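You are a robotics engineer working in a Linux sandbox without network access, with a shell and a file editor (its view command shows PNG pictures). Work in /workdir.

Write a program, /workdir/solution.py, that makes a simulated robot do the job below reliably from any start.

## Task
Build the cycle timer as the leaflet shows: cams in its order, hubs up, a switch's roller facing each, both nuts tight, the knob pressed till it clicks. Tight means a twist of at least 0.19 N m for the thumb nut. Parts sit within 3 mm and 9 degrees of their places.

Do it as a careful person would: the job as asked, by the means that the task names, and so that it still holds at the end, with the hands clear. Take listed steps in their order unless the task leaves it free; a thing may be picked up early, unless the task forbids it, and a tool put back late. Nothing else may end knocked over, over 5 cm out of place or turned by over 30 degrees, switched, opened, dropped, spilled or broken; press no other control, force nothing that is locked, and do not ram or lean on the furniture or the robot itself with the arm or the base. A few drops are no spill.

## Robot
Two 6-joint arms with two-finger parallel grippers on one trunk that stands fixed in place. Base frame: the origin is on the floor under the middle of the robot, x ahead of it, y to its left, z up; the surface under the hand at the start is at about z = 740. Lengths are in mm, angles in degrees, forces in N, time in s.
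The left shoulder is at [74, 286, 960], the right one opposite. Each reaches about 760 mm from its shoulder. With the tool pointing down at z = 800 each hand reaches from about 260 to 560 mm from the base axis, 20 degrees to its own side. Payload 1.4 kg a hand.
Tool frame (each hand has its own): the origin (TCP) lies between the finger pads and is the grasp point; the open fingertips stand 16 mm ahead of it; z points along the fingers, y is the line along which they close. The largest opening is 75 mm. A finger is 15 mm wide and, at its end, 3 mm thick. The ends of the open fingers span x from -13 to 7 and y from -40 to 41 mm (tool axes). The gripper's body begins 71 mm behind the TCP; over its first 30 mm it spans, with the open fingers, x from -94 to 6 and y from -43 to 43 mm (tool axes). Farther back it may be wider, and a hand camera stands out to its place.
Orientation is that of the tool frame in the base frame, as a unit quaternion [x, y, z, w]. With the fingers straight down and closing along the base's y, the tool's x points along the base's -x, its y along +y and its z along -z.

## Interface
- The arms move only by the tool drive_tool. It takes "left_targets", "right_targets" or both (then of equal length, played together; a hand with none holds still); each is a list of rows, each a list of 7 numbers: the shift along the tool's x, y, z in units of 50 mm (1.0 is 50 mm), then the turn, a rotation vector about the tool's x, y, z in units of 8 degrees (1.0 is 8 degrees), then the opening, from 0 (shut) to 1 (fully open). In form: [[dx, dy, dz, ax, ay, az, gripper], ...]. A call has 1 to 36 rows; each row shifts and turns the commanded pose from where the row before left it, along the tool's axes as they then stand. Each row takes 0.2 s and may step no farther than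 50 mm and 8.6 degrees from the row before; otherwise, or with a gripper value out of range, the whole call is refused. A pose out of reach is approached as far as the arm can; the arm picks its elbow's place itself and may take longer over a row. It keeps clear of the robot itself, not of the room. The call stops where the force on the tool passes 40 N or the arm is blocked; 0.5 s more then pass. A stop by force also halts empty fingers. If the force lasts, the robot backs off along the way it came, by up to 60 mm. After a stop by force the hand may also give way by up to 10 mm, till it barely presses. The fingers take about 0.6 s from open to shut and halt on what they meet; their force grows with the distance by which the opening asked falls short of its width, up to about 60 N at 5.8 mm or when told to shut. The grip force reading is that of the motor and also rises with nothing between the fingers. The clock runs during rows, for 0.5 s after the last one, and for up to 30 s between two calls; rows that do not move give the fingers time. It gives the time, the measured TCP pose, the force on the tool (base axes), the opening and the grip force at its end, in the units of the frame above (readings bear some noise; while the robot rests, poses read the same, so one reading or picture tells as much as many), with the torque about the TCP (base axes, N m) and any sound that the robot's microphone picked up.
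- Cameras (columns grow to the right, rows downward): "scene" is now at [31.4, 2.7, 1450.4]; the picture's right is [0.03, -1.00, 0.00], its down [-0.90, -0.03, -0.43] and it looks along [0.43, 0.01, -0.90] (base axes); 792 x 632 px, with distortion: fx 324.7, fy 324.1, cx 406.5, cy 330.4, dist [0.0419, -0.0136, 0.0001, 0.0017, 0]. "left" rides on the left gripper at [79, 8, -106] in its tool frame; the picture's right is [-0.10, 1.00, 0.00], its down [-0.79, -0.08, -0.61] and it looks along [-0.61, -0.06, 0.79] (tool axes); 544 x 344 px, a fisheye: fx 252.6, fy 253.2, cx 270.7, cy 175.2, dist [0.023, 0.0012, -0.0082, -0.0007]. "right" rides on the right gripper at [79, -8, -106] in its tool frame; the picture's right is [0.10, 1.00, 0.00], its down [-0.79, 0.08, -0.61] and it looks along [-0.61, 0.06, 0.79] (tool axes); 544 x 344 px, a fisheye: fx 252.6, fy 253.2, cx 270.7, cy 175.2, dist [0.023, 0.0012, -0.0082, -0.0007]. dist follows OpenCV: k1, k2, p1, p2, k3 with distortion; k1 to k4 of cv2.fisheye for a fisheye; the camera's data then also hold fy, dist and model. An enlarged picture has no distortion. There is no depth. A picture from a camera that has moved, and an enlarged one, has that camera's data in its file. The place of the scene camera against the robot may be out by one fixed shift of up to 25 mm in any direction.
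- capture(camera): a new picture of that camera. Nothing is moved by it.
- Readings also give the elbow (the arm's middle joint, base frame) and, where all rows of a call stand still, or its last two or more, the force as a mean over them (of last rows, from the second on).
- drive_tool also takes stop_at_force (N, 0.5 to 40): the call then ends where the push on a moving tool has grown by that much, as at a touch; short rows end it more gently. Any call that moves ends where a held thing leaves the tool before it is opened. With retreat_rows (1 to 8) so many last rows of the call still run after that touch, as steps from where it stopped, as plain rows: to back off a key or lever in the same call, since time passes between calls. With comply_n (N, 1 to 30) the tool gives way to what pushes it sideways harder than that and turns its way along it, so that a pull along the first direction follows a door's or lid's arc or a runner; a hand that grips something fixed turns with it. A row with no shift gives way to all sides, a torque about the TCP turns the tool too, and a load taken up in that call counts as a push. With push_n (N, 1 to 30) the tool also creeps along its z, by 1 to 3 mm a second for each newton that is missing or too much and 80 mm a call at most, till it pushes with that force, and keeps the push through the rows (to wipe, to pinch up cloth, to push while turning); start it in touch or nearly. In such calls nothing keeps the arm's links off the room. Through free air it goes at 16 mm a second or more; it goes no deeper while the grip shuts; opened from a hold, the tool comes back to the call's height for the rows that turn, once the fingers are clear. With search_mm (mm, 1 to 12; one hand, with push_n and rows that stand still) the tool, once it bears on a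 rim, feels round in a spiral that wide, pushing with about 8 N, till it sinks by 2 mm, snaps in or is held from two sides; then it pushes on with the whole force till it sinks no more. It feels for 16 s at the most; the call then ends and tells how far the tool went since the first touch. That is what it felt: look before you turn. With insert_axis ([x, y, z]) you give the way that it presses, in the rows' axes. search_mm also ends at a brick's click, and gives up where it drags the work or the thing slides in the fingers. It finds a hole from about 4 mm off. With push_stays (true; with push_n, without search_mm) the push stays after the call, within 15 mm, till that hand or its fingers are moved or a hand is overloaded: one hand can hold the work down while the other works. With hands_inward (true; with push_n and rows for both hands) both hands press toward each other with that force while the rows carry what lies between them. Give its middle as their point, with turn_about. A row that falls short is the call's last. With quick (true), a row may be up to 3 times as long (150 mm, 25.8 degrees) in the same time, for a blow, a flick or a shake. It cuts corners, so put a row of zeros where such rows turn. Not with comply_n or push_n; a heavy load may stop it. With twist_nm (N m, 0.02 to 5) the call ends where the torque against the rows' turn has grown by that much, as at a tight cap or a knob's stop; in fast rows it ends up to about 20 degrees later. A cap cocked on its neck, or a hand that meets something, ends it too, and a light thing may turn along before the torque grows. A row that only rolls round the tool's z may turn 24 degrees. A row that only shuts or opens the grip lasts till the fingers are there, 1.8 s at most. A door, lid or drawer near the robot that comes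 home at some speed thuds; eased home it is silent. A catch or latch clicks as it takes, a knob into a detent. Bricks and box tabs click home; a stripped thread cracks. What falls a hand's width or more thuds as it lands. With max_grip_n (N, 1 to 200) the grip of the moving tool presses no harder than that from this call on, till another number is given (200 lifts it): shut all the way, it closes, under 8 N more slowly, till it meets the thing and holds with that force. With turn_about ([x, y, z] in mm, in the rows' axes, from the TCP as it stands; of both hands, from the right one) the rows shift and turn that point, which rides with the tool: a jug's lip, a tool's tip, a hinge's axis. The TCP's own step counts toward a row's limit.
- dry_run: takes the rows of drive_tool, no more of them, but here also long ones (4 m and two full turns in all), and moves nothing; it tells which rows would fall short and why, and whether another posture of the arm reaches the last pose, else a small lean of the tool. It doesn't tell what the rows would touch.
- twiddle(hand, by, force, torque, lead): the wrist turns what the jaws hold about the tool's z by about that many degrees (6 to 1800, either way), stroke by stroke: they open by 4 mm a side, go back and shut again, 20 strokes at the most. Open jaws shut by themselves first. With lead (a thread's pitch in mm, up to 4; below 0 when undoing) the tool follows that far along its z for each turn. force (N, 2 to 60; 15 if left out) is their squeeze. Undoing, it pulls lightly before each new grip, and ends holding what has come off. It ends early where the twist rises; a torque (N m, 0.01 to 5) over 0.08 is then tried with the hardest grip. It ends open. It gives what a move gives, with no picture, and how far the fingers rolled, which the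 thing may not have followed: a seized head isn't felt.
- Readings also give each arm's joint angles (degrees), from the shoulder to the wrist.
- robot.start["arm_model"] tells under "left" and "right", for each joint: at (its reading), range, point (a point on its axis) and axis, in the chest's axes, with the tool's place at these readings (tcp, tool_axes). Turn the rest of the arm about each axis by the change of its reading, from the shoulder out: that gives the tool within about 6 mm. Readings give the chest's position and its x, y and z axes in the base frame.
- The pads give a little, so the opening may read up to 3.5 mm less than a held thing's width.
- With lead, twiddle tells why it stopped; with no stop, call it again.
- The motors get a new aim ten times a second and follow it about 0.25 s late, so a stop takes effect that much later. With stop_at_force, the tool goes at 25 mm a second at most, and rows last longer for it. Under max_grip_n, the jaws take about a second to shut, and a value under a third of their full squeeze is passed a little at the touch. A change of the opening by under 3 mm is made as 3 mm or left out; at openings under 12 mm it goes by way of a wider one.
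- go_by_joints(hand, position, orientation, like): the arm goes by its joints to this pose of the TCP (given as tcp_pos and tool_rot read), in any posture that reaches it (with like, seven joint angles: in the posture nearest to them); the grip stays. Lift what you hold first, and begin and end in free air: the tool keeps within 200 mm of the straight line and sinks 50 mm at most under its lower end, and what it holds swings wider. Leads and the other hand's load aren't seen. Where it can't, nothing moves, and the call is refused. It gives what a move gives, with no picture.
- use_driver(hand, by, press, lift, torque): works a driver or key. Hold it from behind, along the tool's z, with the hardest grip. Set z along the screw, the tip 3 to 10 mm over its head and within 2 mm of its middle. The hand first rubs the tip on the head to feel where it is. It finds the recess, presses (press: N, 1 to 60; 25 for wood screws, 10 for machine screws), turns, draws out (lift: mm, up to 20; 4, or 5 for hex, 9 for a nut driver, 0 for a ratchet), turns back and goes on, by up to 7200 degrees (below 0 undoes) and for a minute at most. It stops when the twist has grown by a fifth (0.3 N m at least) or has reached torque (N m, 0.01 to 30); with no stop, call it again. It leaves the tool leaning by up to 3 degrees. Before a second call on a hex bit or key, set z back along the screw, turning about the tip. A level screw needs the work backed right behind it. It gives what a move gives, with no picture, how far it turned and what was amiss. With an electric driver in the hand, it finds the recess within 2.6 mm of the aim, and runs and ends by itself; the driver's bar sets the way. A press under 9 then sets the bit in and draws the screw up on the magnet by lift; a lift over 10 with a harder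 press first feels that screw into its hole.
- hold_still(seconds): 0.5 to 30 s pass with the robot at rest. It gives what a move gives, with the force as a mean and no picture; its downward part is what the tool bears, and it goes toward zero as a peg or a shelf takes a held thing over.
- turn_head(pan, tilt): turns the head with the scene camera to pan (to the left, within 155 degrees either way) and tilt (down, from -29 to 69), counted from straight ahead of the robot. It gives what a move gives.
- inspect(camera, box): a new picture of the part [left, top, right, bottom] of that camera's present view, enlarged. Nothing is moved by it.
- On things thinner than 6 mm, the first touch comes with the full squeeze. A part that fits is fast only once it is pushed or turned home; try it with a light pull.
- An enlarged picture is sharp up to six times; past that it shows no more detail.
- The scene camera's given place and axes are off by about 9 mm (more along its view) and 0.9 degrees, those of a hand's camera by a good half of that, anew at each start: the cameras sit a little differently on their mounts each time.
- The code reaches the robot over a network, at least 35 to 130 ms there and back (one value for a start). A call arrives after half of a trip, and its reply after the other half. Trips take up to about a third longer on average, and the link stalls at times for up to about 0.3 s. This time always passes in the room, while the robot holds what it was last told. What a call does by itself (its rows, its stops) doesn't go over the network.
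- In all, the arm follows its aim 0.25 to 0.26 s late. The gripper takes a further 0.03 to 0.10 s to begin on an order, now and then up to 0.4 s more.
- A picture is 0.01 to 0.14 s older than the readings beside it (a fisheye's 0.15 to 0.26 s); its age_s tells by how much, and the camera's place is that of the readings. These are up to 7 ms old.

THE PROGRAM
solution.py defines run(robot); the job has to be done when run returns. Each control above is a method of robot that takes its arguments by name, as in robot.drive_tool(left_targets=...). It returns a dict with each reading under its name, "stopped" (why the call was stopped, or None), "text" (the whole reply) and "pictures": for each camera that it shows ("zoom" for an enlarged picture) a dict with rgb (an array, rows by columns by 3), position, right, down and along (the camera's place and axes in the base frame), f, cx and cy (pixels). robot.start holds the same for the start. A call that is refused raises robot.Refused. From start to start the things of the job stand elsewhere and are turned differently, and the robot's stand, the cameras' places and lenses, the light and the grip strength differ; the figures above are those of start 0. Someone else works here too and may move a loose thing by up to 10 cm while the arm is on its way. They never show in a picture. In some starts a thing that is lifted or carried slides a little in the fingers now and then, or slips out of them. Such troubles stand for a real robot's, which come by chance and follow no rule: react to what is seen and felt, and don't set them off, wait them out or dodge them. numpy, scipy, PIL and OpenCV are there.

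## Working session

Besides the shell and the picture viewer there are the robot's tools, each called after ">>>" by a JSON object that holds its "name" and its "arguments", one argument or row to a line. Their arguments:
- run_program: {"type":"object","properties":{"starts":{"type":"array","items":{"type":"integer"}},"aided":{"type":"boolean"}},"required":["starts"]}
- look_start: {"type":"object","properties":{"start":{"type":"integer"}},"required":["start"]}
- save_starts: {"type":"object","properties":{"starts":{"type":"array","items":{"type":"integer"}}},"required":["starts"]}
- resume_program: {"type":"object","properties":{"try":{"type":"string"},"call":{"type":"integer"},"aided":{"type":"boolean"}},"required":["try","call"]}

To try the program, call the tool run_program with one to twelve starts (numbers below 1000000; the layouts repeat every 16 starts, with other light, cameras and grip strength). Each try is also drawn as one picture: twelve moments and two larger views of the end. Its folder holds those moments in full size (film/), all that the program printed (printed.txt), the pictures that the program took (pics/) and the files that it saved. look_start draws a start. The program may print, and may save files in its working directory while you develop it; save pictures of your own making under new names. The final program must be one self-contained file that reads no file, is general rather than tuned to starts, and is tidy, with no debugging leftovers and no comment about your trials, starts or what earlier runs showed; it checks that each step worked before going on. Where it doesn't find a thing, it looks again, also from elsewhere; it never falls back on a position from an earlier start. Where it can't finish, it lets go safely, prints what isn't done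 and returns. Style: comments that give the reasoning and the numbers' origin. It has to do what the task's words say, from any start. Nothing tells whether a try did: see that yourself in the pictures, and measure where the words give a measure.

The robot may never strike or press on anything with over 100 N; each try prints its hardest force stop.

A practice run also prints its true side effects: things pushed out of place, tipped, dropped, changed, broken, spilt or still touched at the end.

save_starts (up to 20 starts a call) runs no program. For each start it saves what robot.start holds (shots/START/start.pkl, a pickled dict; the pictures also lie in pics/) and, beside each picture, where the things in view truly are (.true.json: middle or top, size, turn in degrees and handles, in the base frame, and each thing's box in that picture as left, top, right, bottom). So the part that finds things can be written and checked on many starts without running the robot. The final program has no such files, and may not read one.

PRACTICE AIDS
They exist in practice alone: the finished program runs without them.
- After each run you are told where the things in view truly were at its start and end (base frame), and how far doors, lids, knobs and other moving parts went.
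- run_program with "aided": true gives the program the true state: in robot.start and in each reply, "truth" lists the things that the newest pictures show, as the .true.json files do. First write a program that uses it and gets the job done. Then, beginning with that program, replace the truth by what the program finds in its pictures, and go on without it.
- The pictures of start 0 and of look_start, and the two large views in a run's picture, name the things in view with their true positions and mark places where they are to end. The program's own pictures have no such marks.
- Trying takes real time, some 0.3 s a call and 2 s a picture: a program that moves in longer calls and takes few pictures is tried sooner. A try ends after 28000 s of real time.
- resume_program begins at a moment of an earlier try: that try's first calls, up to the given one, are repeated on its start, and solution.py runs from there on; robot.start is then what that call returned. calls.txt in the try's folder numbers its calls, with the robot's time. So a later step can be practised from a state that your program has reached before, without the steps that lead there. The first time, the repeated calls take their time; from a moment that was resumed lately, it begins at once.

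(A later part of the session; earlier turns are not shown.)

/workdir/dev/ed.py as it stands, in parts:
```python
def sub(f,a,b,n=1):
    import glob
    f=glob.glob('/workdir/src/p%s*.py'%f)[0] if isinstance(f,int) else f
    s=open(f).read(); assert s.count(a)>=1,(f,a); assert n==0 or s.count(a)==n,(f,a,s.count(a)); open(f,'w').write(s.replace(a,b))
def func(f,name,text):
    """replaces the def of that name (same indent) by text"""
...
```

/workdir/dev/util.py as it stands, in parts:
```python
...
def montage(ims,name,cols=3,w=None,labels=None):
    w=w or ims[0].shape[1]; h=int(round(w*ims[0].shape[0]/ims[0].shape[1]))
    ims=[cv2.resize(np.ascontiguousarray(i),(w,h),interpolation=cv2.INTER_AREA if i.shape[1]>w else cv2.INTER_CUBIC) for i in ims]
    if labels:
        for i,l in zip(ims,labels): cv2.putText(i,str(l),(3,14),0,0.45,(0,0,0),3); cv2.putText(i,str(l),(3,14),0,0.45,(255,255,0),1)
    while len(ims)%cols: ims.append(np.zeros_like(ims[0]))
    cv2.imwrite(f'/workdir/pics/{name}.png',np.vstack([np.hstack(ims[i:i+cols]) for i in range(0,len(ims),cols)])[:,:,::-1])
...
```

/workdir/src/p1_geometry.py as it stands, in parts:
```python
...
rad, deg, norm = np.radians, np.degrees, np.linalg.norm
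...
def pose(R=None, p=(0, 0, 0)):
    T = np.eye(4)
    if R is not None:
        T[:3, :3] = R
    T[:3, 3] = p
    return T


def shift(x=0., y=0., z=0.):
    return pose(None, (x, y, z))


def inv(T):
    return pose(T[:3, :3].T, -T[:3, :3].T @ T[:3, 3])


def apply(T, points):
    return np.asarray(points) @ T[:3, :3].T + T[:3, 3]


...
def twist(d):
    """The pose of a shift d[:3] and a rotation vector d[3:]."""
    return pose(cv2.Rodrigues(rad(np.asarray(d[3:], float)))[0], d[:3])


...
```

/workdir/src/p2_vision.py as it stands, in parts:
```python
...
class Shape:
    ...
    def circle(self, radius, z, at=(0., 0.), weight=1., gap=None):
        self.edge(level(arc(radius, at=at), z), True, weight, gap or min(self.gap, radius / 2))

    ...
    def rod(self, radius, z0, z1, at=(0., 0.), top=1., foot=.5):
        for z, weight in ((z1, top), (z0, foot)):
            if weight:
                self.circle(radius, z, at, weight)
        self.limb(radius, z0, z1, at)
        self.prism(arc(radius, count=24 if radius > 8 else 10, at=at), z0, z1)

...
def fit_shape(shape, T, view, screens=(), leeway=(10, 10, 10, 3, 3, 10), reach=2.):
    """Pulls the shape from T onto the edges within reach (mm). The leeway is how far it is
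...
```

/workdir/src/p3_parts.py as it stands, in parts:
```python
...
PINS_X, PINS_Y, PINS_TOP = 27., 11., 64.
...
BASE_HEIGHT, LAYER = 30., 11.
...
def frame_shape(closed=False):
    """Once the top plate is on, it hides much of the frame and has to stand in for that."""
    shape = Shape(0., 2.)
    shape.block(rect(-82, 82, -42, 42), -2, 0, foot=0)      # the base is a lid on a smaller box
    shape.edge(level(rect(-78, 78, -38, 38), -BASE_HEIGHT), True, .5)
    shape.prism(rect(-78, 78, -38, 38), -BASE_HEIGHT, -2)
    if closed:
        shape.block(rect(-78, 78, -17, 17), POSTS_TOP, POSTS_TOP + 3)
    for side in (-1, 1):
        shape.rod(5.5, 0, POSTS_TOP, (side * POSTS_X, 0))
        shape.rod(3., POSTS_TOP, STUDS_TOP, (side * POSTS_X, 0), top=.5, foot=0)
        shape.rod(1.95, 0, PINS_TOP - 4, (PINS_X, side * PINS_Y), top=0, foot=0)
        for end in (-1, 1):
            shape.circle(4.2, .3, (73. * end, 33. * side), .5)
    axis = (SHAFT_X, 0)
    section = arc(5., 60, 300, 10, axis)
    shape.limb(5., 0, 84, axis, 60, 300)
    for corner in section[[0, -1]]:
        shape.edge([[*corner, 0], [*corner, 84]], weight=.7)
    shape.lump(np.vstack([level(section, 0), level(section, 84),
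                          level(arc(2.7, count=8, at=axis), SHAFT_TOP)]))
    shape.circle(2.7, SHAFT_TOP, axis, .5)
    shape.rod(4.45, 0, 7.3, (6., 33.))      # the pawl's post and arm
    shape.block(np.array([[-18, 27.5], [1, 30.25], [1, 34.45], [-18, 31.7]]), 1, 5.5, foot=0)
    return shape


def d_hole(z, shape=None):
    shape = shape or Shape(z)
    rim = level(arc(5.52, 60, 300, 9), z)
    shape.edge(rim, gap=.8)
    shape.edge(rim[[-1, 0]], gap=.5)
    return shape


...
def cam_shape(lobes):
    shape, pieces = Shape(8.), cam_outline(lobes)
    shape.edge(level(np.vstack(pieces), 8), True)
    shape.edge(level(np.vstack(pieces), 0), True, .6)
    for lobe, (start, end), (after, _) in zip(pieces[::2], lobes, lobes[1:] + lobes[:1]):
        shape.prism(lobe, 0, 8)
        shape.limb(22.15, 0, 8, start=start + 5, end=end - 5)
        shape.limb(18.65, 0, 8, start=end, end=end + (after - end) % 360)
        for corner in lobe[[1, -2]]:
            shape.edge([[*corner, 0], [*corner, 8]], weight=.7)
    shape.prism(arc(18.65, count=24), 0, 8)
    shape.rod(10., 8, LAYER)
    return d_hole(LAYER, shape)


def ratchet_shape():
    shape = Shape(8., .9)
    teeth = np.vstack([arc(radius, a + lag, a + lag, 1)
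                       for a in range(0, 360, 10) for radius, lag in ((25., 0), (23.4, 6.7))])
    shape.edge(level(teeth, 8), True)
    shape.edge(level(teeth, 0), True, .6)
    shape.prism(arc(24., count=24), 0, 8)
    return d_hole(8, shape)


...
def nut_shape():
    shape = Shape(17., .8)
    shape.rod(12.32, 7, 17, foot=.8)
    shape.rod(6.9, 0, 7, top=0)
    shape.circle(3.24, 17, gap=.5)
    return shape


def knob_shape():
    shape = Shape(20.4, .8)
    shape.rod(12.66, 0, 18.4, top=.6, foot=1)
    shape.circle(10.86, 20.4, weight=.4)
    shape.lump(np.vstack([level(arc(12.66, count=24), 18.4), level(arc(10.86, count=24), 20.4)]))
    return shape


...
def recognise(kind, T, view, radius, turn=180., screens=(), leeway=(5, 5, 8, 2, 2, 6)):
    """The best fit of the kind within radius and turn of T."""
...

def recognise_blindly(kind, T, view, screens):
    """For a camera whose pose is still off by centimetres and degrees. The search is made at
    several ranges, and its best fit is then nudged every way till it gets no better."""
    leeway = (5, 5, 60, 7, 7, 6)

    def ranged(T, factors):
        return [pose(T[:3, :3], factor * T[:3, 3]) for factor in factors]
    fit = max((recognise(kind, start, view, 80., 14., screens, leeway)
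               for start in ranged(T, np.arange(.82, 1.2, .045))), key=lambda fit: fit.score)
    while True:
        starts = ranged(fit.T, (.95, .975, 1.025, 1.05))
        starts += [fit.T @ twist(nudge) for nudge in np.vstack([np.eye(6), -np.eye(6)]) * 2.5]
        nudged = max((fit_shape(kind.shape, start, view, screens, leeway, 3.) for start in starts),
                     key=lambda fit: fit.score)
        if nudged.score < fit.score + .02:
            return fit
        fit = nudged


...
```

View /workdir/pics/a.png

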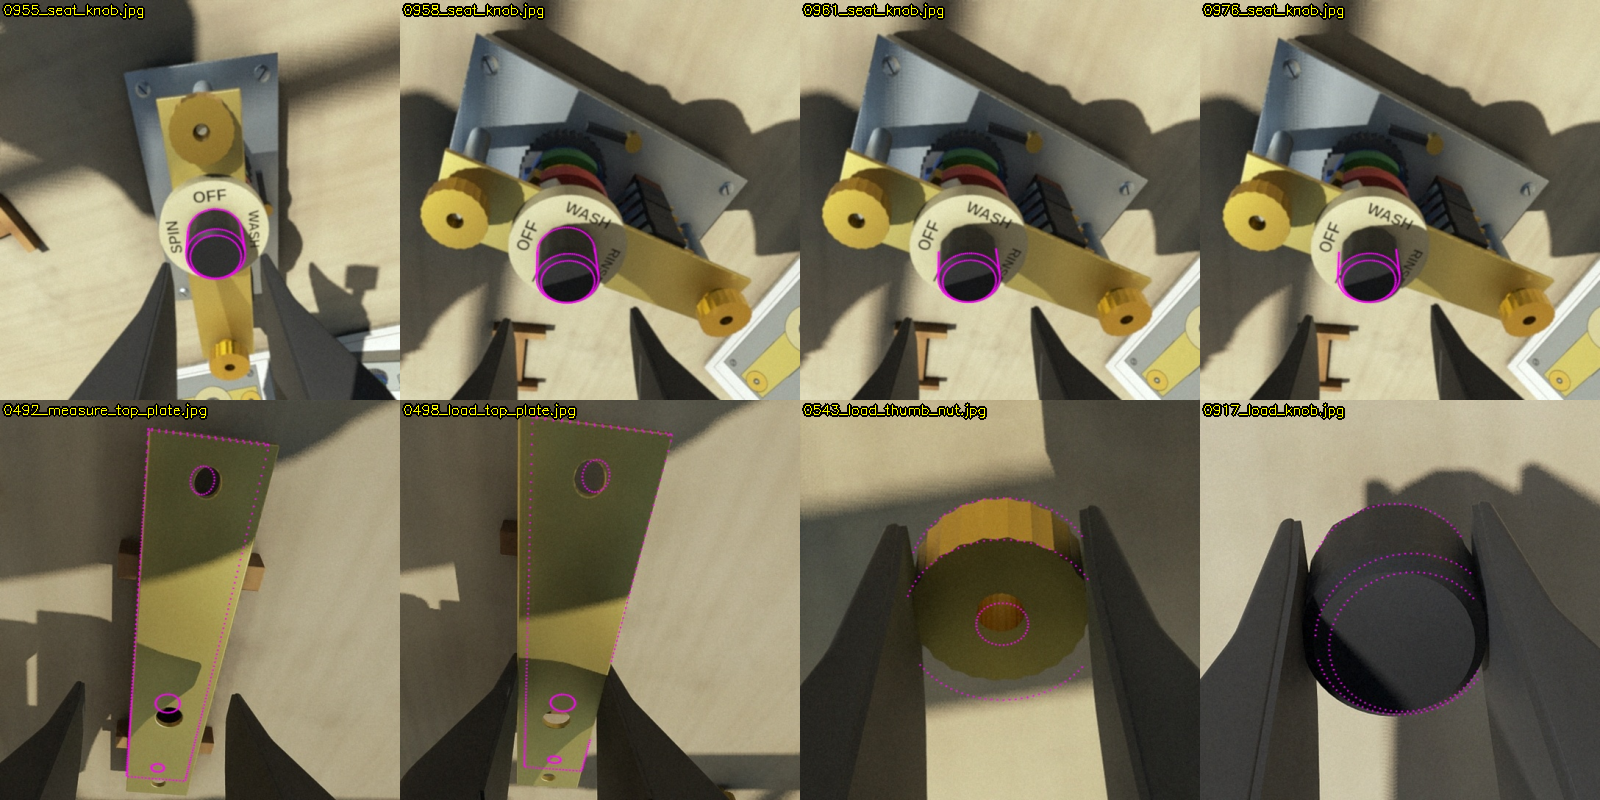

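```bash
cd /workdir; cat src/p1_geometry.py | sed -n 1,200p
```

```text
"""Builds the cycle timer.

The head camera finds the parts and reads the cams' order off the leaflet. The arms'
readings are some millimetres and degrees off, so every grasp and every fit is aimed with
the hand's camera, by laying edge models of the parts over its pictures. A part that the
fitting arm cannot take the right way round is first set down where it can.

Lengths are in mm, angles in degrees, forces in N. Poses are 4 x 4 matrices.
"""
from contextlib import suppress
from copy import copy
from functools import lru_cache
from itertools import permutations, product
from types import SimpleNamespace

import cv2
import numpy as np
from scipy.spatial import ConvexHull
from scipy.spatial.transform import Rotation


class Trouble(Exception):
    """A step did not work out; the text says which."""


class Refusal(Trouble):
    """The robot would not do it, and nothing has moved."""


# The last two come of a picture or a pose that leaves nothing to reckon with.
MISHAPS = Trouble, ValueError, cv2.error


# ---------------------------------------------------------------------------- geometry

rad, deg, norm = np.radians, np.degrees, np.linalg.norm


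def rx(angle):
    c, s = np.cos(rad(angle)), np.sin(rad(angle))
    return np.array([[1, 0, 0], [0, c, -s], [0, s, c]])


def ry(angle):
    c, s = np.cos(rad(angle)), np.sin(rad(angle))
    return np.array([[c, 0, s], [0, 1, 0], [-s, 0, c]])


def rz(angle):
    c, s = np.cos(rad(angle)), np.sin(rad(angle))
    return np.array([[c, -s, 0], [s, c, 0], [0, 0, 1]])


def pose(R=None, p=(0, 0, 0)):
    T = np.eye(4)
    if R is not None:
        T[:3, :3] = R
    T[:3, 3] = p
    return T


def shift(x=0., y=0., z=0.):
    return pose(None, (x, y, z))


def inv(T):
    return pose(T[:3, :3].T, -T[:3, :3].T @ T[:3, 3])


def apply(T, points):
    return np.asarray(points) @ T[:3, :3].T + T[:3, 3]


def rotvec(R):
    return Rotation.from_matrix(R[:3, :3]).as_rotvec(degrees=True)


def twist(d):
    """The pose of a shift d[:3] and a rotation vector d[3:]."""
    return pose(cv2.Rodrigues(rad(np.asarray(d[3:], float)))[0], d[:3])


def untwist(T):
    return np.r_[T[:3, 3], rotvec(T)]


def wrap(angle):
    return (angle + 180) % 360 - 180


def yaw_of(T):
    return deg(np.arctan2(T[1, 0], T[0, 0]))


def tilt_of(T):
    return deg(np.arccos(np.clip(T[2, 2], -1, 1)))


def nearest_rotation(M):
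    U, _, V = np.linalg.svd(M)
    return U @ V


def pointing_down(yaw, pitch=0., roll=0.):
    """The tool's orientation; with yaw 0 its camera is on the robot's side, and a
    positive pitch tips the fingers away from the camera."""
    return rz(yaw) @ ry(180 - pitch) @ rx(roll)


# ---------------------------------------------------------------------------- kinematics
# The links are those of robot.start["arm_model"], written out so that the inverse is in
# closed form. q is: base, shoulder, elbow, wrist pitch, wrist swing, roll.

SIDE = {'left': 1, 'right': -1}
UPPER_ARM, FOREARM, WRIST, ELBOW_BEND = 264., 252.2, 74., 13.76
WRIST_TO_TCP = np.array([44., 0, 166.3])
Q_LOW = np.array([-148., -88, 2, -88, -88, -118])
Q_HIGH = np.array([148., 118, 175, 88, 88, 118])


def arm_base(side):
    return np.array([60., 300 * SIDE[side], 960])


def link_angles(q):
    return rad([q[1], q[1] + q[2] - ELBOW_BEND, q[1] + q[2] + q[3]])


def forward(side, q):
    a, links, turn = link_angles(q), np.array([UPPER_ARM, FOREARM, WRIST]), rz(q[0])
    wrist = arm_base(side) + turn @ [20 + links @ np.sin(a), 0, links @ np.cos(a)]
    R = turn @ ry(q[1] + q[2] + q[3]) @ rx(-q[4]) @ rz(q[5])
    return pose(R, wrist + R @ WRIST_TO_TCP)


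def inverse(side, T):
    """Joint angles for one pose or a stack of poses; NaN where out of reach."""
    R = T[..., :3, :3]
    wrist = T[..., :3, 3] - R @ WRIST_TO_TCP - arm_base(side)
    base = np.arctan2(wrist[..., 1], wrist[..., 0])
    c, s = np.cos(base)[..., None], np.sin(base)[..., None]
    ahead, across = c * R[..., 0, :] + s * R[..., 1, :], c * R[..., 1, :] - s * R[..., 0, :]
    pitch = np.arctan2(ahead[..., 2], R[..., 2, 2]) % (2 * np.pi)
    out = np.hypot(wrist[..., 0], wrist[..., 1]) - 20 - WRIST * np.sin(pitch)
    up = wrist[..., 2] - WRIST * np.cos(pitch)
    k = (out ** 2 + up ** 2 - UPPER_ARM ** 2 - FOREARM ** 2) / (2 * UPPER_ARM * FOREARM)
    bend = np.arccos(np.where(abs(k) <= 1, k, np.nan))
    shoulder = np.arctan2(out, up) - np.arctan2(FOREARM * np.sin(bend),
                                                UPPER_ARM + FOREARM * np.cos(bend))
    elbow = bend + rad(ELBOW_BEND)
    return deg(np.stack([base, shoulder, elbow, pitch - shoulder - elbow,
                         np.arcsin(np.clip(across[..., 2], -1, 1)),
                         np.arctan2(across[..., 0], across[..., 1])], -1))


def joint_margin(q):
    """Degrees to the nearest joint limit; the stretched elbow counts as one."""
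    room = np.minimum(np.minimum(q - Q_LOW, Q_HIGH - q).min(-1), (q[..., 2] - ELBOW_BEND - 8) / 3)
    return np.nan_to_num(room, nan=-90.)
```

```bash
cd /workdir; cat src/p2_vision.py
```

```text
# ---------------------------------------------------------------------------- pictures

FAINT = .06     # a step in brightness, as a share of the brightness, that is still an edge


def to_pixels(lens, points):
    """Projects points given in the camera's axes, by OpenCV's lens models."""
    x, y, z = np.moveaxis(np.asarray(points, float), -1, 0)
    k = lens.get('dist')
    if lens.get('model') == 'fisheye':
        r = np.maximum(np.hypot(x, y), 1e-9)
        t = np.arctan2(r, z)
        s = t * (1 + k[0] * t ** 2 + k[1] * t ** 4 + k[2] * t ** 6 + k[3] * t ** 8) / r
        a, b = x * s, y * s
    else:
        z = np.maximum(z, 1e-3)
        a, b = x / z, y / z
        if lens.get('model'):
            r2 = np.minimum(a * a + b * b, 3.)
            s = 1 + k[0] * r2 + k[1] * r2 ** 2 + k[4] * r2 ** 3
            a, b = (a * s + 2 * k[2] * a * b + k[3] * (r2 + 2 * a * a),
                    b * s + k[2] * (r2 + 2 * b * b) + 2 * k[3] * a * b)
    return np.stack([lens['cx'] + lens['f'] * a, lens['cy'] + lens.get('fy', lens['f']) * b], -1)


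def sample(image, uv):
    uv = uv.astype(np.float32)
    return cv2.remap(image, uv[..., 0], uv[..., 1], cv2.INTER_LINEAR)


def edge_tensor(rgb, blur):
    """Colour gradients as (xx, xy, yy), relative to the light so that shade counts alike."""
    image = cv2.GaussianBlur(rgb.astype(np.float32), (0, 0), blur)
    light = cv2.GaussianBlur(image.max(2), (0, 0), 3 * blur) + 40
    gx, gy = cv2.Sobel(image, cv2.CV_32F, 1, 0), cv2.Sobel(image, cv2.CV_32F, 0, 1)
    gain = (float(np.hypot(blur, 1.)) * 2.5 / 8 / light) ** 2   # a sharp step reads its height
    return np.stack([(gx * gx).sum(2), (gx * gy).sum(2), (gy * gy).sum(2)], 2) * gain[..., None]


def edge_field(rgb, valid, spread=1.):
    """Edges as unit vectors of twice their angle: clutter then averages out."""
    J = edge_tensor(rgb, 1.)
    strength = J[..., 0] + J[..., 2] + (1.5 * FAINT) ** 2
    field = np.stack([J[..., 0] - J[..., 2], 2 * J[..., 1]], 2) * (valid / strength)[..., None]
    return cv2.GaussianBlur(field.astype(np.float32), (0, 0), spread)


class View:
    """A picture, with the camera that took it and the readings of that moment."""

    def __init__(self, picture, camera, q=None, width=None):
        self.lens, self.rgb, self.f = picture, picture['rgb'], picture['f']
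        self.camera, self.q, self.width = camera, q, width
        axes = np.stack([picture['right'], picture['down'], picture['along']], 1)
        self.given_pose = pose(nearest_rotation(axes), picture['position'])
        self.tensors = {}

    def pixels(self, points):
        return to_pixels(self.lens, points)

    def inside(self, uv, margin=3):
        size = np.array(self.rgb.shape[1::-1])
        return ((uv > margin) & (uv < size - 1 - margin)).all(-1)

    def colours(self, points):
        uv = self.pixels(points)
        return sample(self.rgb, uv[None])[0][self.inside(uv, 0)].astype(float)

    def from_above(self, T, z, half, scale):
        """The plane at height z over T, as a square map with scale pixels to the mm."""
        steps = np.arange(-int(half * scale), int(half * scale) + 1) / scale
        x, y = np.meshgrid(steps, steps)
        uv = self.pixels(apply(T, np.stack([x, y, np.full_like(x, z)], -1)))
        shrink = self.f / norm(T[:3, 3]) / scale
        rgb = cv2.GaussianBlur(self.rgb, (0, 0), .4 * shrink) if shrink > 1.3 else self.rgb
        return sample(rgb, uv), self.inside(uv, 3 + 2 * shrink)

    def nearest_edges(self, uv, normal, sigma):
        """Along each normal, the offset and strength of the likeliest edge."""
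        blur = 1. if sigma < 3.5 else 2.
        if blur not in self.tensors:
            self.tensors[blur] = edge_tensor(self.rgb, blur)
        step = blur / 2
        count = int(np.ceil(2.5 * sigma / step)) + 1
        offsets = np.arange(-count, count + 1) * step
        J = sample(self.tensors[blur], uv[:, None] + offsets[:, None] * normal[:, None])
        nx, ny = normal[:, :1], normal[:, 1:]
        power = np.maximum(J[..., 0] * nx * nx + 2 * J[..., 1] * nx * ny + J[..., 2] * ny * ny, 1e-12)
        g = np.sqrt(power)
        aligned = (power / (J[..., 0] + J[..., 2] + 1e-9)) ** 3
        merit = (power / (power + FAINT ** 2) * aligned * g ** .25)[:, 1:-1]
        merit = merit * ((g[:, 1:-1] >= g[:, :-2]) & (g[:, 1:-1] > g[:, 2:]))
        best = np.argmax(merit * np.exp(-.5 * (offsets[1:-1] / sigma) ** 2), 1)
        row = np.arange(len(uv))
        a, b, c = g[row, best], g[row, best + 1], g[row, best + 2]
        summit = np.clip(.5 * (a - c) / np.minimum(a - 2 * b + c, -1e-9), -1, 1)
        return offsets[best + 1] + step * summit, merit[row, best]


# ---------------------------------------------------------------------------- edge models

def arc(radius, start=0., end=360., count=None, at=(0., 0.)):
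    angles = rad(np.linspace(start, end, count or max(3, round((end - start) / 8)),
                             endpoint=end - start < 360))
    return radius * np.stack([np.cos(angles), np.sin(angles)], 1) + at


def rect(x0, x1, y0, y1):
    return np.array([[x0, y0], [x1, y0], [x1, y1], [x0, y1]], float)


def level(xy, z):
    return np.c_[xy, np.full(len(xy), z)]


class Shape:
    """The edges that a thing shows, as weighted points, and the convex lumps that hide."""

    def __init__(self, top, gap=1.2):
        self.top, self.gap = top, gap       # top: the height of the face that shows best
        self.points, self.tangents, self.weights = np.zeros((0, 3)), np.zeros((0, 3)), np.zeros(0)
        self.lumps, self.limbs = [], []

    def edge(self, corners, closed=False, weight=1., gap=None):
        corners = np.asarray(corners, float)
        if closed:
            corners = np.vstack([corners, corners[:1]])
        legs = np.diff(corners, axis=0)
        lengths = norm(legs, axis=1)
        run = np.r_[0, np.cumsum(lengths)]
        count = max(1, round(run[-1] / (gap or self.gap)))
        at = (np.arange(count) + .5) * run[-1] / count
        leg = np.searchsorted(run, at) - 1
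        tangents = legs[leg] / lengths[leg, None]
        self.points = np.vstack([self.points, corners[leg] + tangents * (at - run[leg])[:, None]])
        self.tangents = np.vstack([self.tangents, tangents])
        self.weights = np.r_[self.weights, np.full(count, weight)]

    def circle(self, radius, z, at=(0., 0.), weight=1., gap=None):
        self.edge(level(arc(radius, at=at), z), True, weight, gap or min(self.gap, radius / 2))

    def lump(self, corners):
        planes = np.unique(ConvexHull(corners).equations.round(5), axis=0).astype(np.float32)
        centre = np.mean(corners, axis=0)
        self.lumps.append((planes, centre, norm(corners - centre, axis=1).max()))

    def prism(self, xy, z0, z1):
        self.lump(np.vstack([level(xy, z0), level(xy, z1)]))

    def block(self, xy, z0, z1, foot=.6):
        self.edge(level(xy, z1), True)
        if foot:
            self.edge(level(xy, z0), True, foot)
            for corner in xy:
                self.edge([[*corner, z0], [*corner, z1]], weight=foot)
        self.prism(xy, z0, z1)

    def limb(self, radius, z0, z1, at=(0., 0.), start=0., end=360.):
        """The outline of a round side, whose place depends on where the eye is."""
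        count = max(1, round((z1 - z0) / self.gap))
        self.limbs.append((at, radius, z0 + (np.arange(count) + .5) * (z1 - z0) / count, start, end))

    def rod(self, radius, z0, z1, at=(0., 0.), top=1., foot=.5):
        for z, weight in ((z1, top), (z0, foot)):
            if weight:
                self.circle(radius, z, at, weight)
        self.limb(radius, z0, z1, at)
        self.prism(arc(radius, count=24 if radius > 8 else 10, at=at), z0, z1)

    def hides(self, points, eye, grow=-.12):
        """Which of the points have a lump between them and the eye."""
        hidden = np.zeros(len(points), bool)
        rays = eye - points
        rays /= norm(rays, axis=1)[:, None]
        for planes, centre, radius in self.lumps:
            aside = centre - points
            miss = (aside ** 2).sum(1) - np.maximum((aside * rays).sum(1), 0) ** 2
            near = np.flatnonzero((miss < (radius + 2 * abs(grow)) ** 2) & ~hidden)
            a = points[near].astype(np.float32) @ planes[:, :3].T + (planes[:, 3] - grow)
            b = (planes[:, :3] @ eye + planes[:, 3] - grow).astype(np.float32)
            t = a / (a - b + 1e-9)
            enter = np.where(a > 0, np.where(b < 0, t, 2), 0).max(1)
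            hidden[near] = enter < np.where((a <= 0) & (b > 0), t, 1).min(1)
        return hidden

    def seen_from(self, eye, thin=1):
        """Points, tangents and weights of the edges that the shape itself leaves in view."""
        points, tangents, weights = [self.points], [self.tangents], [self.weights]
        for at, radius, z, start, end in self.limbs:
            dx, dy = eye[:2] - at
            if np.hypot(dx, dy) < 1.5 * radius:
                continue
            for side in (1, -1):
                angle = np.arctan2(dy, dx) + side * np.arccos(radius / np.hypot(dx, dy))
                if (deg(angle) - start) % 360 <= end - start:
                    xy = radius * np.array([np.cos(angle), np.sin(angle)]) + at
                    points.append(np.c_[np.tile(xy, (len(z), 1)), z])
                    tangents.append(np.tile([0, 0, 1.], (len(z), 1)))
                    weights.append(np.ones(len(z)))
        edges = [np.concatenate(a)[::thin] for a in (points, tangents, weights)]
        shown = ~self.hides(edges[0], eye)
        return [a[shown] for a in edges]

    def stencil(self, eye, yaw, scale):
        """The edge field of the turned shape in a map of the plane of its top."""
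        points, tangents, weights = self.seen_from(rz(-yaw) @ eye)
        points, tangents = points @ rz(yaw).T, tangents @ rz(yaw).T

        def drop(p):
            return (eye + (p - eye) * ((self.top - eye[2]) / (p[:, 2:] - eye[2])))[:, :2]
        xy = drop(points)
        along = (drop(points + .1 * tangents) - xy) / .1
        weights = weights * np.minimum(norm(along, axis=1), 1)
        angle = 2 * np.arctan2(along[:, 0], -along[:, 1])
        half = int(np.ceil(abs(xy).max() * scale))
        column, row = (np.round(xy * scale).astype(int) + half).T
        stencil = np.zeros((2 * half + 1, 2 * half + 1, 2), np.float32)
        np.add.at(stencil, (row, column),
                  np.stack([np.cos(angle), np.sin(angle)], 1) * (weights / weights.sum())[:, None])
        return stencil


def visible_edges(shape, T, view, screens=()):
    """The edges of the shape at T (in the camera's axes) that the picture should show.
    A screen is (shape, pose, margin) of something that may stand in front."""
    edges = shape.seen_from(inv(T)[:3, 3])
    placed = apply(T, edges[0])
    shown = (placed[:, 2] > 10) & view.inside(view.pixels(placed))
    for screen, at, margin in screens:
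        back = inv(at)
        shown[shown] = ~screen.hides(apply(back, placed[shown]), back[:3, 3], margin)
    return [a[shown] for a in edges]


def edge_normals(view, T, points, tangents):
    """Pixels and normals of the edges, and how little each is foreshortened (0 to 1)."""
    placed = apply(T, points)
    uv = view.pixels(placed)
    along = view.pixels(placed + .1 * tangents @ T[:3, :3].T) - uv
    length = norm(along, axis=1) + 1e-9
    normal = np.stack([along[:, 1], -along[:, 0]], 1) / length[:, None]
    return uv, normal, np.clip(length * placed[:, 2] / view.f / .1, 0, 1)


def fit_shape(shape, T, view, screens=(), leeway=(10, 10, 10, 3, 3, 10), reach=2.):
    """Pulls the shape from T onto the edges within reach (mm). The leeway is how far it is
    likely to be from T, in its own axes. The score is the share of its edges found."""
    prior, start = np.diag(1 / np.square(leeway)), T
    sigma, sigmas = reach * view.f / norm(T[:3, 3]) / 2, [1.2, 1., 1.]
    while sigma > 1.2:
        sigmas.insert(-3, sigma)
        sigma *= .7
    for turn, sigma in enumerate(sigmas):
        if turn % 3 == 0:
            points, tangents, weights = visible_edges(shape, T, view, screens)
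        if len(points) < 20:
            return SimpleNamespace(T=start, score=0., count=0, info=np.zeros((6, 6)))
        uv, normal, facing = edge_normals(view, T, points, tangents)
        offset, strength = view.nearest_edges(uv, normal, sigma)
        J = np.stack([((view.pixels(apply(T @ twist(d), points)) - uv) * normal).sum(1) / .01
                      for d in .01 * np.eye(6)], 1)
        home, step = untwist(inv(T) @ start), np.zeros(6)
        for _ in range(5):      # reweighted, so that stray edges lose their say
            w = weights * facing * strength / (1 + ((offset - J @ step) / (.6 * sigma)) ** 2) ** 2
            w /= 4 * sigma ** 2
            info = J.T @ (J * w[:, None])
            step = np.linalg.solve(info + prior, J.T @ (w * offset) + prior @ home)
        T = T @ twist(step)
    found = np.minimum(strength / .5, 1) * np.exp(-.5 * ((offset - J @ step) / .9) ** 2)
    return SimpleNamespace(T=T, info=info, count=len(points),
                           score=np.average(found, weights=weights * facing + 1e-9))


def polish(shape, fit, T, view, screens, leeway):
    """Long edges that run side by side can hold a fit one edge off. So it is begun anew from
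    T and from a little to each side of where it got to, and the best is kept."""
    found = pose(T[:3, :3] @ rz(yaw_of(inv(T) @ fit.T)), apply(T, (inv(T) @ fit.T)[:3, 3] * (1, 1, 0)))
    starts = [T] + [found @ shift(*step) for step in np.vstack([np.eye(3), -np.eye(3)]) * 2.5]
    return max(fit, *(fit_shape(shape, start, view, screens, leeway, 2.) for start in starts),
               key=lambda fit: fit.score)


def best_places(shape, T, view, radius, yaws, scale=1.5, count=3, apart=4.):
    """Tries the shape at all shifts up to radius and all the yaws from T; gives the best
    few as (score, pose), no two of them nearer than apart and turned alike."""
    eye = inv(T)[:3, 3]
    stencils = [shape.stencil(eye, yaw, scale) for yaw in yaws]
    reach, rim = int(radius * scale), max(map(len, stencils)) // 2
    field = edge_field(*view.from_above(T, shape.top, (reach + rim + .5) / scale, scale))
    peaks = []
    for yaw, stencil in zip(yaws, stencils):
        cut = slice(rim - len(stencil) // 2, len(field) - rim + len(stencil) // 2)
        scores = cv2.matchTemplate(field[cut, cut], stencil, cv2.TM_CCORR)
        for _ in range(count if apart > 10 else 1):
            _, score, _, spot = cv2.minMaxLoc(scores)
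            peaks.append((score, (spot[0] - reach) / scale, (spot[1] - reach) / scale, yaw))
            cv2.circle(scores, spot, int(apart * scale), -1, -1)
    kept = []
    for score, x, y, yaw in sorted(peaks, reverse=True):
        if len(kept) < count and all(np.hypot(x - k[1], y - k[2]) > apart or
                                     (apart <= 10 and abs(wrap(yaw - k[3])) > 15) for k in kept):
            kept.append((score, x, y, yaw))
    return [(score, T @ pose(rz(yaw), (x, y, 0))) for score, x, y, yaw in kept]
```

```bash
cd /workdir/dev
python3 - <<'E'
from util import montage,cv2,glob,np
def crop(f,x,y,r=45):
    im=cv2.imread(f)[:,:,::-1]; s=im.shape[0]/280; x,y=int(x*s),int(y*s)
    return cv2.resize(im[max(y-r,0):y+r,max(x-r,0):x+r],(360,360),interpolation=cv2.INTER_CUBIC)
R='/workdir/runs/'
ims=[crop(R+'023_start15/ov/0100_dropped_knob.jpg',158,220),crop(R+'023_start15/ov/0127_dropped_red_cam.jpg',158,218),crop(R+'023_start15/ov/0154_dropped_thumb_nut.jpg',211,197),crop(R+'023_start5/ov/0189_dropped_thumb_nut.jpg',46,157)]
for f in sorted(glob.glob(R+'024_start51/ov/05[01]*spot_thumb*'))[:1]+sorted(glob.glob(R+'024_start51/ov/0[67]*measure_thumb*'))[:1]+sorted(glob.glob(R+'024_start63/ov/064*measure_thumb*'))[:1]+sorted(glob.glob(R+'024_start63/ov/0718*seat*'))[:1]:
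    ims.append(cv2.resize(cv2.imread(f)[:,:,::-1],(360,360)))
montage(ims,'a',4,360)
E
```

```text
(no output)
```

View /workdir/pics/a.png

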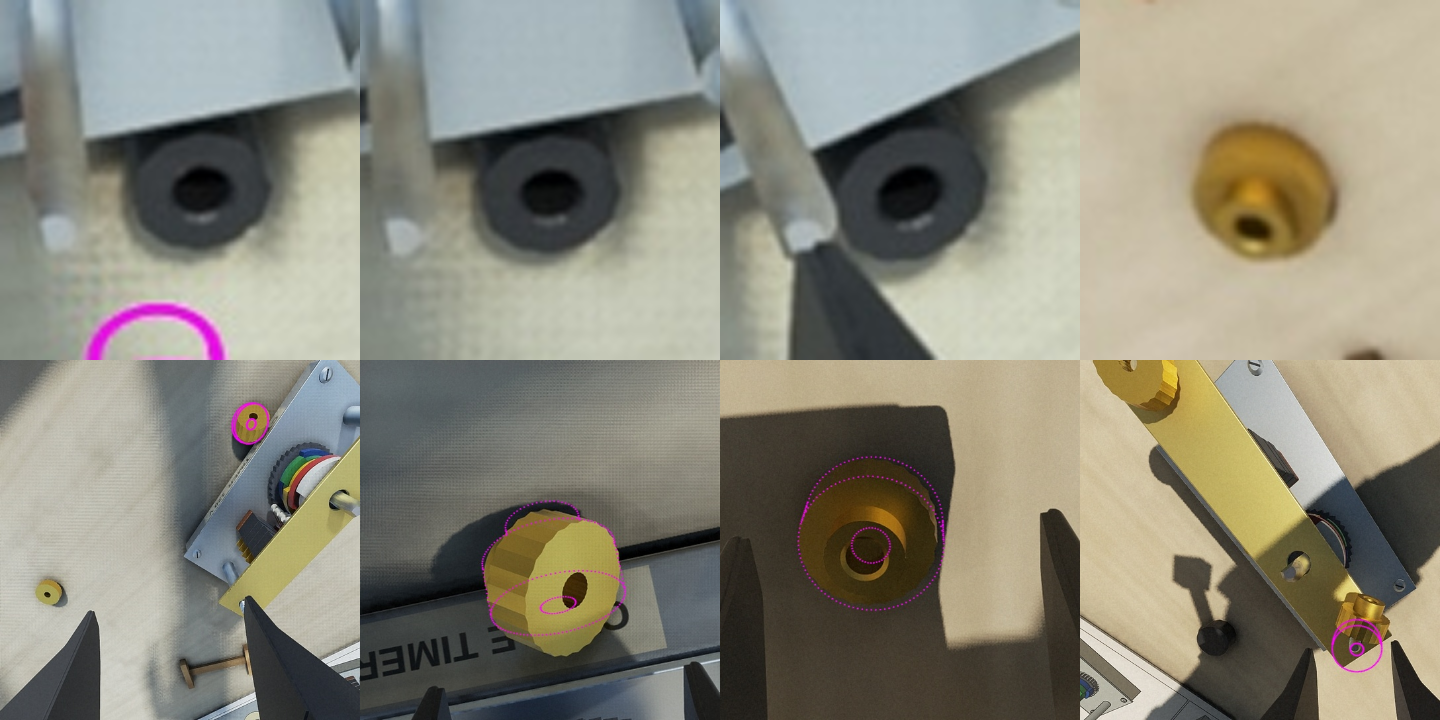

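```bash
cd /workdir; cp -r src src_024; cd dev; cat ed.py; cat > e1.py <<'E'
from ed import *
# ---- vision
sub(2, '''    def seen_from(self, eye, thin=1):''', '''    def seen_from(self, eye):''')
sub(2, '''np.concatenate(a)[::thin]''', '''np.concatenate(a)''')
sub(2, '''def visible_edges(''', '''class MovedShape(Shape):
    """A shape as it stands at the pose T."""

    def __init__(self, shape, T, top):
        super().__init__(top)
        self.shape, self.T = shape, T

    def hides(self, points, eye, grow=-.12):
        return self.shape.hides(apply(inv(self.T), points), apply(inv(self.T), eye), grow)

    def seen_from(self, eye):
        points, tangents, weights = self.shape.seen_from(apply(inv(self.T), eye))
        return apply(self.T, points), tangents @ self.T[:3, :3].T, weights


def visible_edges(''')
sub(2, '''def best_places(''', '''def nudge(shape, fit, view, screens, leeway, steps):
    """Begins a fit anew from a step to each side, in shift, turn and range, till it gets no better."""
    while True:
        ray = fit.T[:3, 3] / norm(fit.T[:3, 3])
        starts = [shift(*share * leeway[2] * ray) @ fit.T for share in (-.3, -.15, .15, .3)]
        starts += [fit.T @ twist(step) for step in np.vstack([np.diag(steps), -np.diag(steps)])]
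        nudged = max((fit_shape(shape, start, view, screens, leeway, 1.2 * steps[0]) for start in starts),
                     key=lambda fit: fit.score)
        if nudged.score < fit.score + .02:
            return fit
        fit = nudged


def best_places(''')
# ---- parts
func(3, 'recognise_blindly', '''def recognise_blindly(kind, T, view, screens):
    """For a camera whose pose is still off by centimetres and degrees."""
    leeway = (5, 5, 60, 7, 7, 6)
    fit = max((recognise(kind, pose(T[:3, :3], farther * T[:3, 3]), view, 80., 14., screens, leeway)
               for farther in np.arange(.82, 1.2, .045)), key=lambda fit: fit.score)
    return nudge(kind.shape, fit, view, screens, leeway, [2.5] * 6)
''')
sub(3, '''    return d_hole(LAYER, shape)''', '''    return d_hole(0, d_hole(LAYER, shape))''')
sub(3, '''    return d_hole(8, shape)''', '''    return d_hole(0, d_hole(8, shape))''', 0)
sub(3, '''    for side in (-1, 1):
        shape.circle(2.55, height, (0, side * PINS_Y), gap=.8)''', '''    for y, z in product((-PINS_Y, PINS_Y), (0, height)):
        shape.circle(2.55, z, (0, y), gap=.8)''')
sub(3, '''    shape.rod(6.9, 0, 7, top=0)
    shape.circle(3.24, 17, gap=.5)''', '''    shape.rod(6.9, 0, 7, top=0)
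    shape.circle(3.24, 17, gap=.5)
    shape.circle(4.4, 0, gap=.7)''')
sub(3, '''    shape.circle(10.86, 20.4, weight=.4)''', '''    shape.circle(10.86, 20.4, weight=.4)
    shape.circle(5.3, 0, gap=.6)''')
E
python3 e1.py
```

```text
def sub(f,a,b,n=1):
    import glob
    f=glob.glob('/workdir/src/p%s*.py'%f)[0] if isinstance(f,int) else f
    s=open(f).read(); assert s.count(a)>=1,(f,a); assert n==0 or s.count(a)==n,(f,a,s.count(a)); open(f,'w').write(s.replace(a,b))
def func(f,name,text):
    """replaces the def of that name (same indent) by text"""
    import glob,re
    f=glob.glob('/workdir/src/p%s*.py'%f)[0]; L=open(f).read().split('\n')
    i=[k for k,l in enumerate(L) if re.match(r'\s*def %s\('%name,l)]; assert len(i)==1,(name,i); i=i[0]
    ind=len(L[i])-len(L[i].lstrip()); j=i+1
    while j<len(L) and (not L[j].strip() or len(L[j])-len(L[j].lstrip())>ind): j+=1
    while not L[j-1].strip(): j-=1
    new=text.strip('\n').split('\n') if text.strip() else []
    if not new:
        while j<len(L) and not L[j].strip(): j+=1
    open(f,'w').write('\n'.join(L[:i]+new+L[j:]))
```

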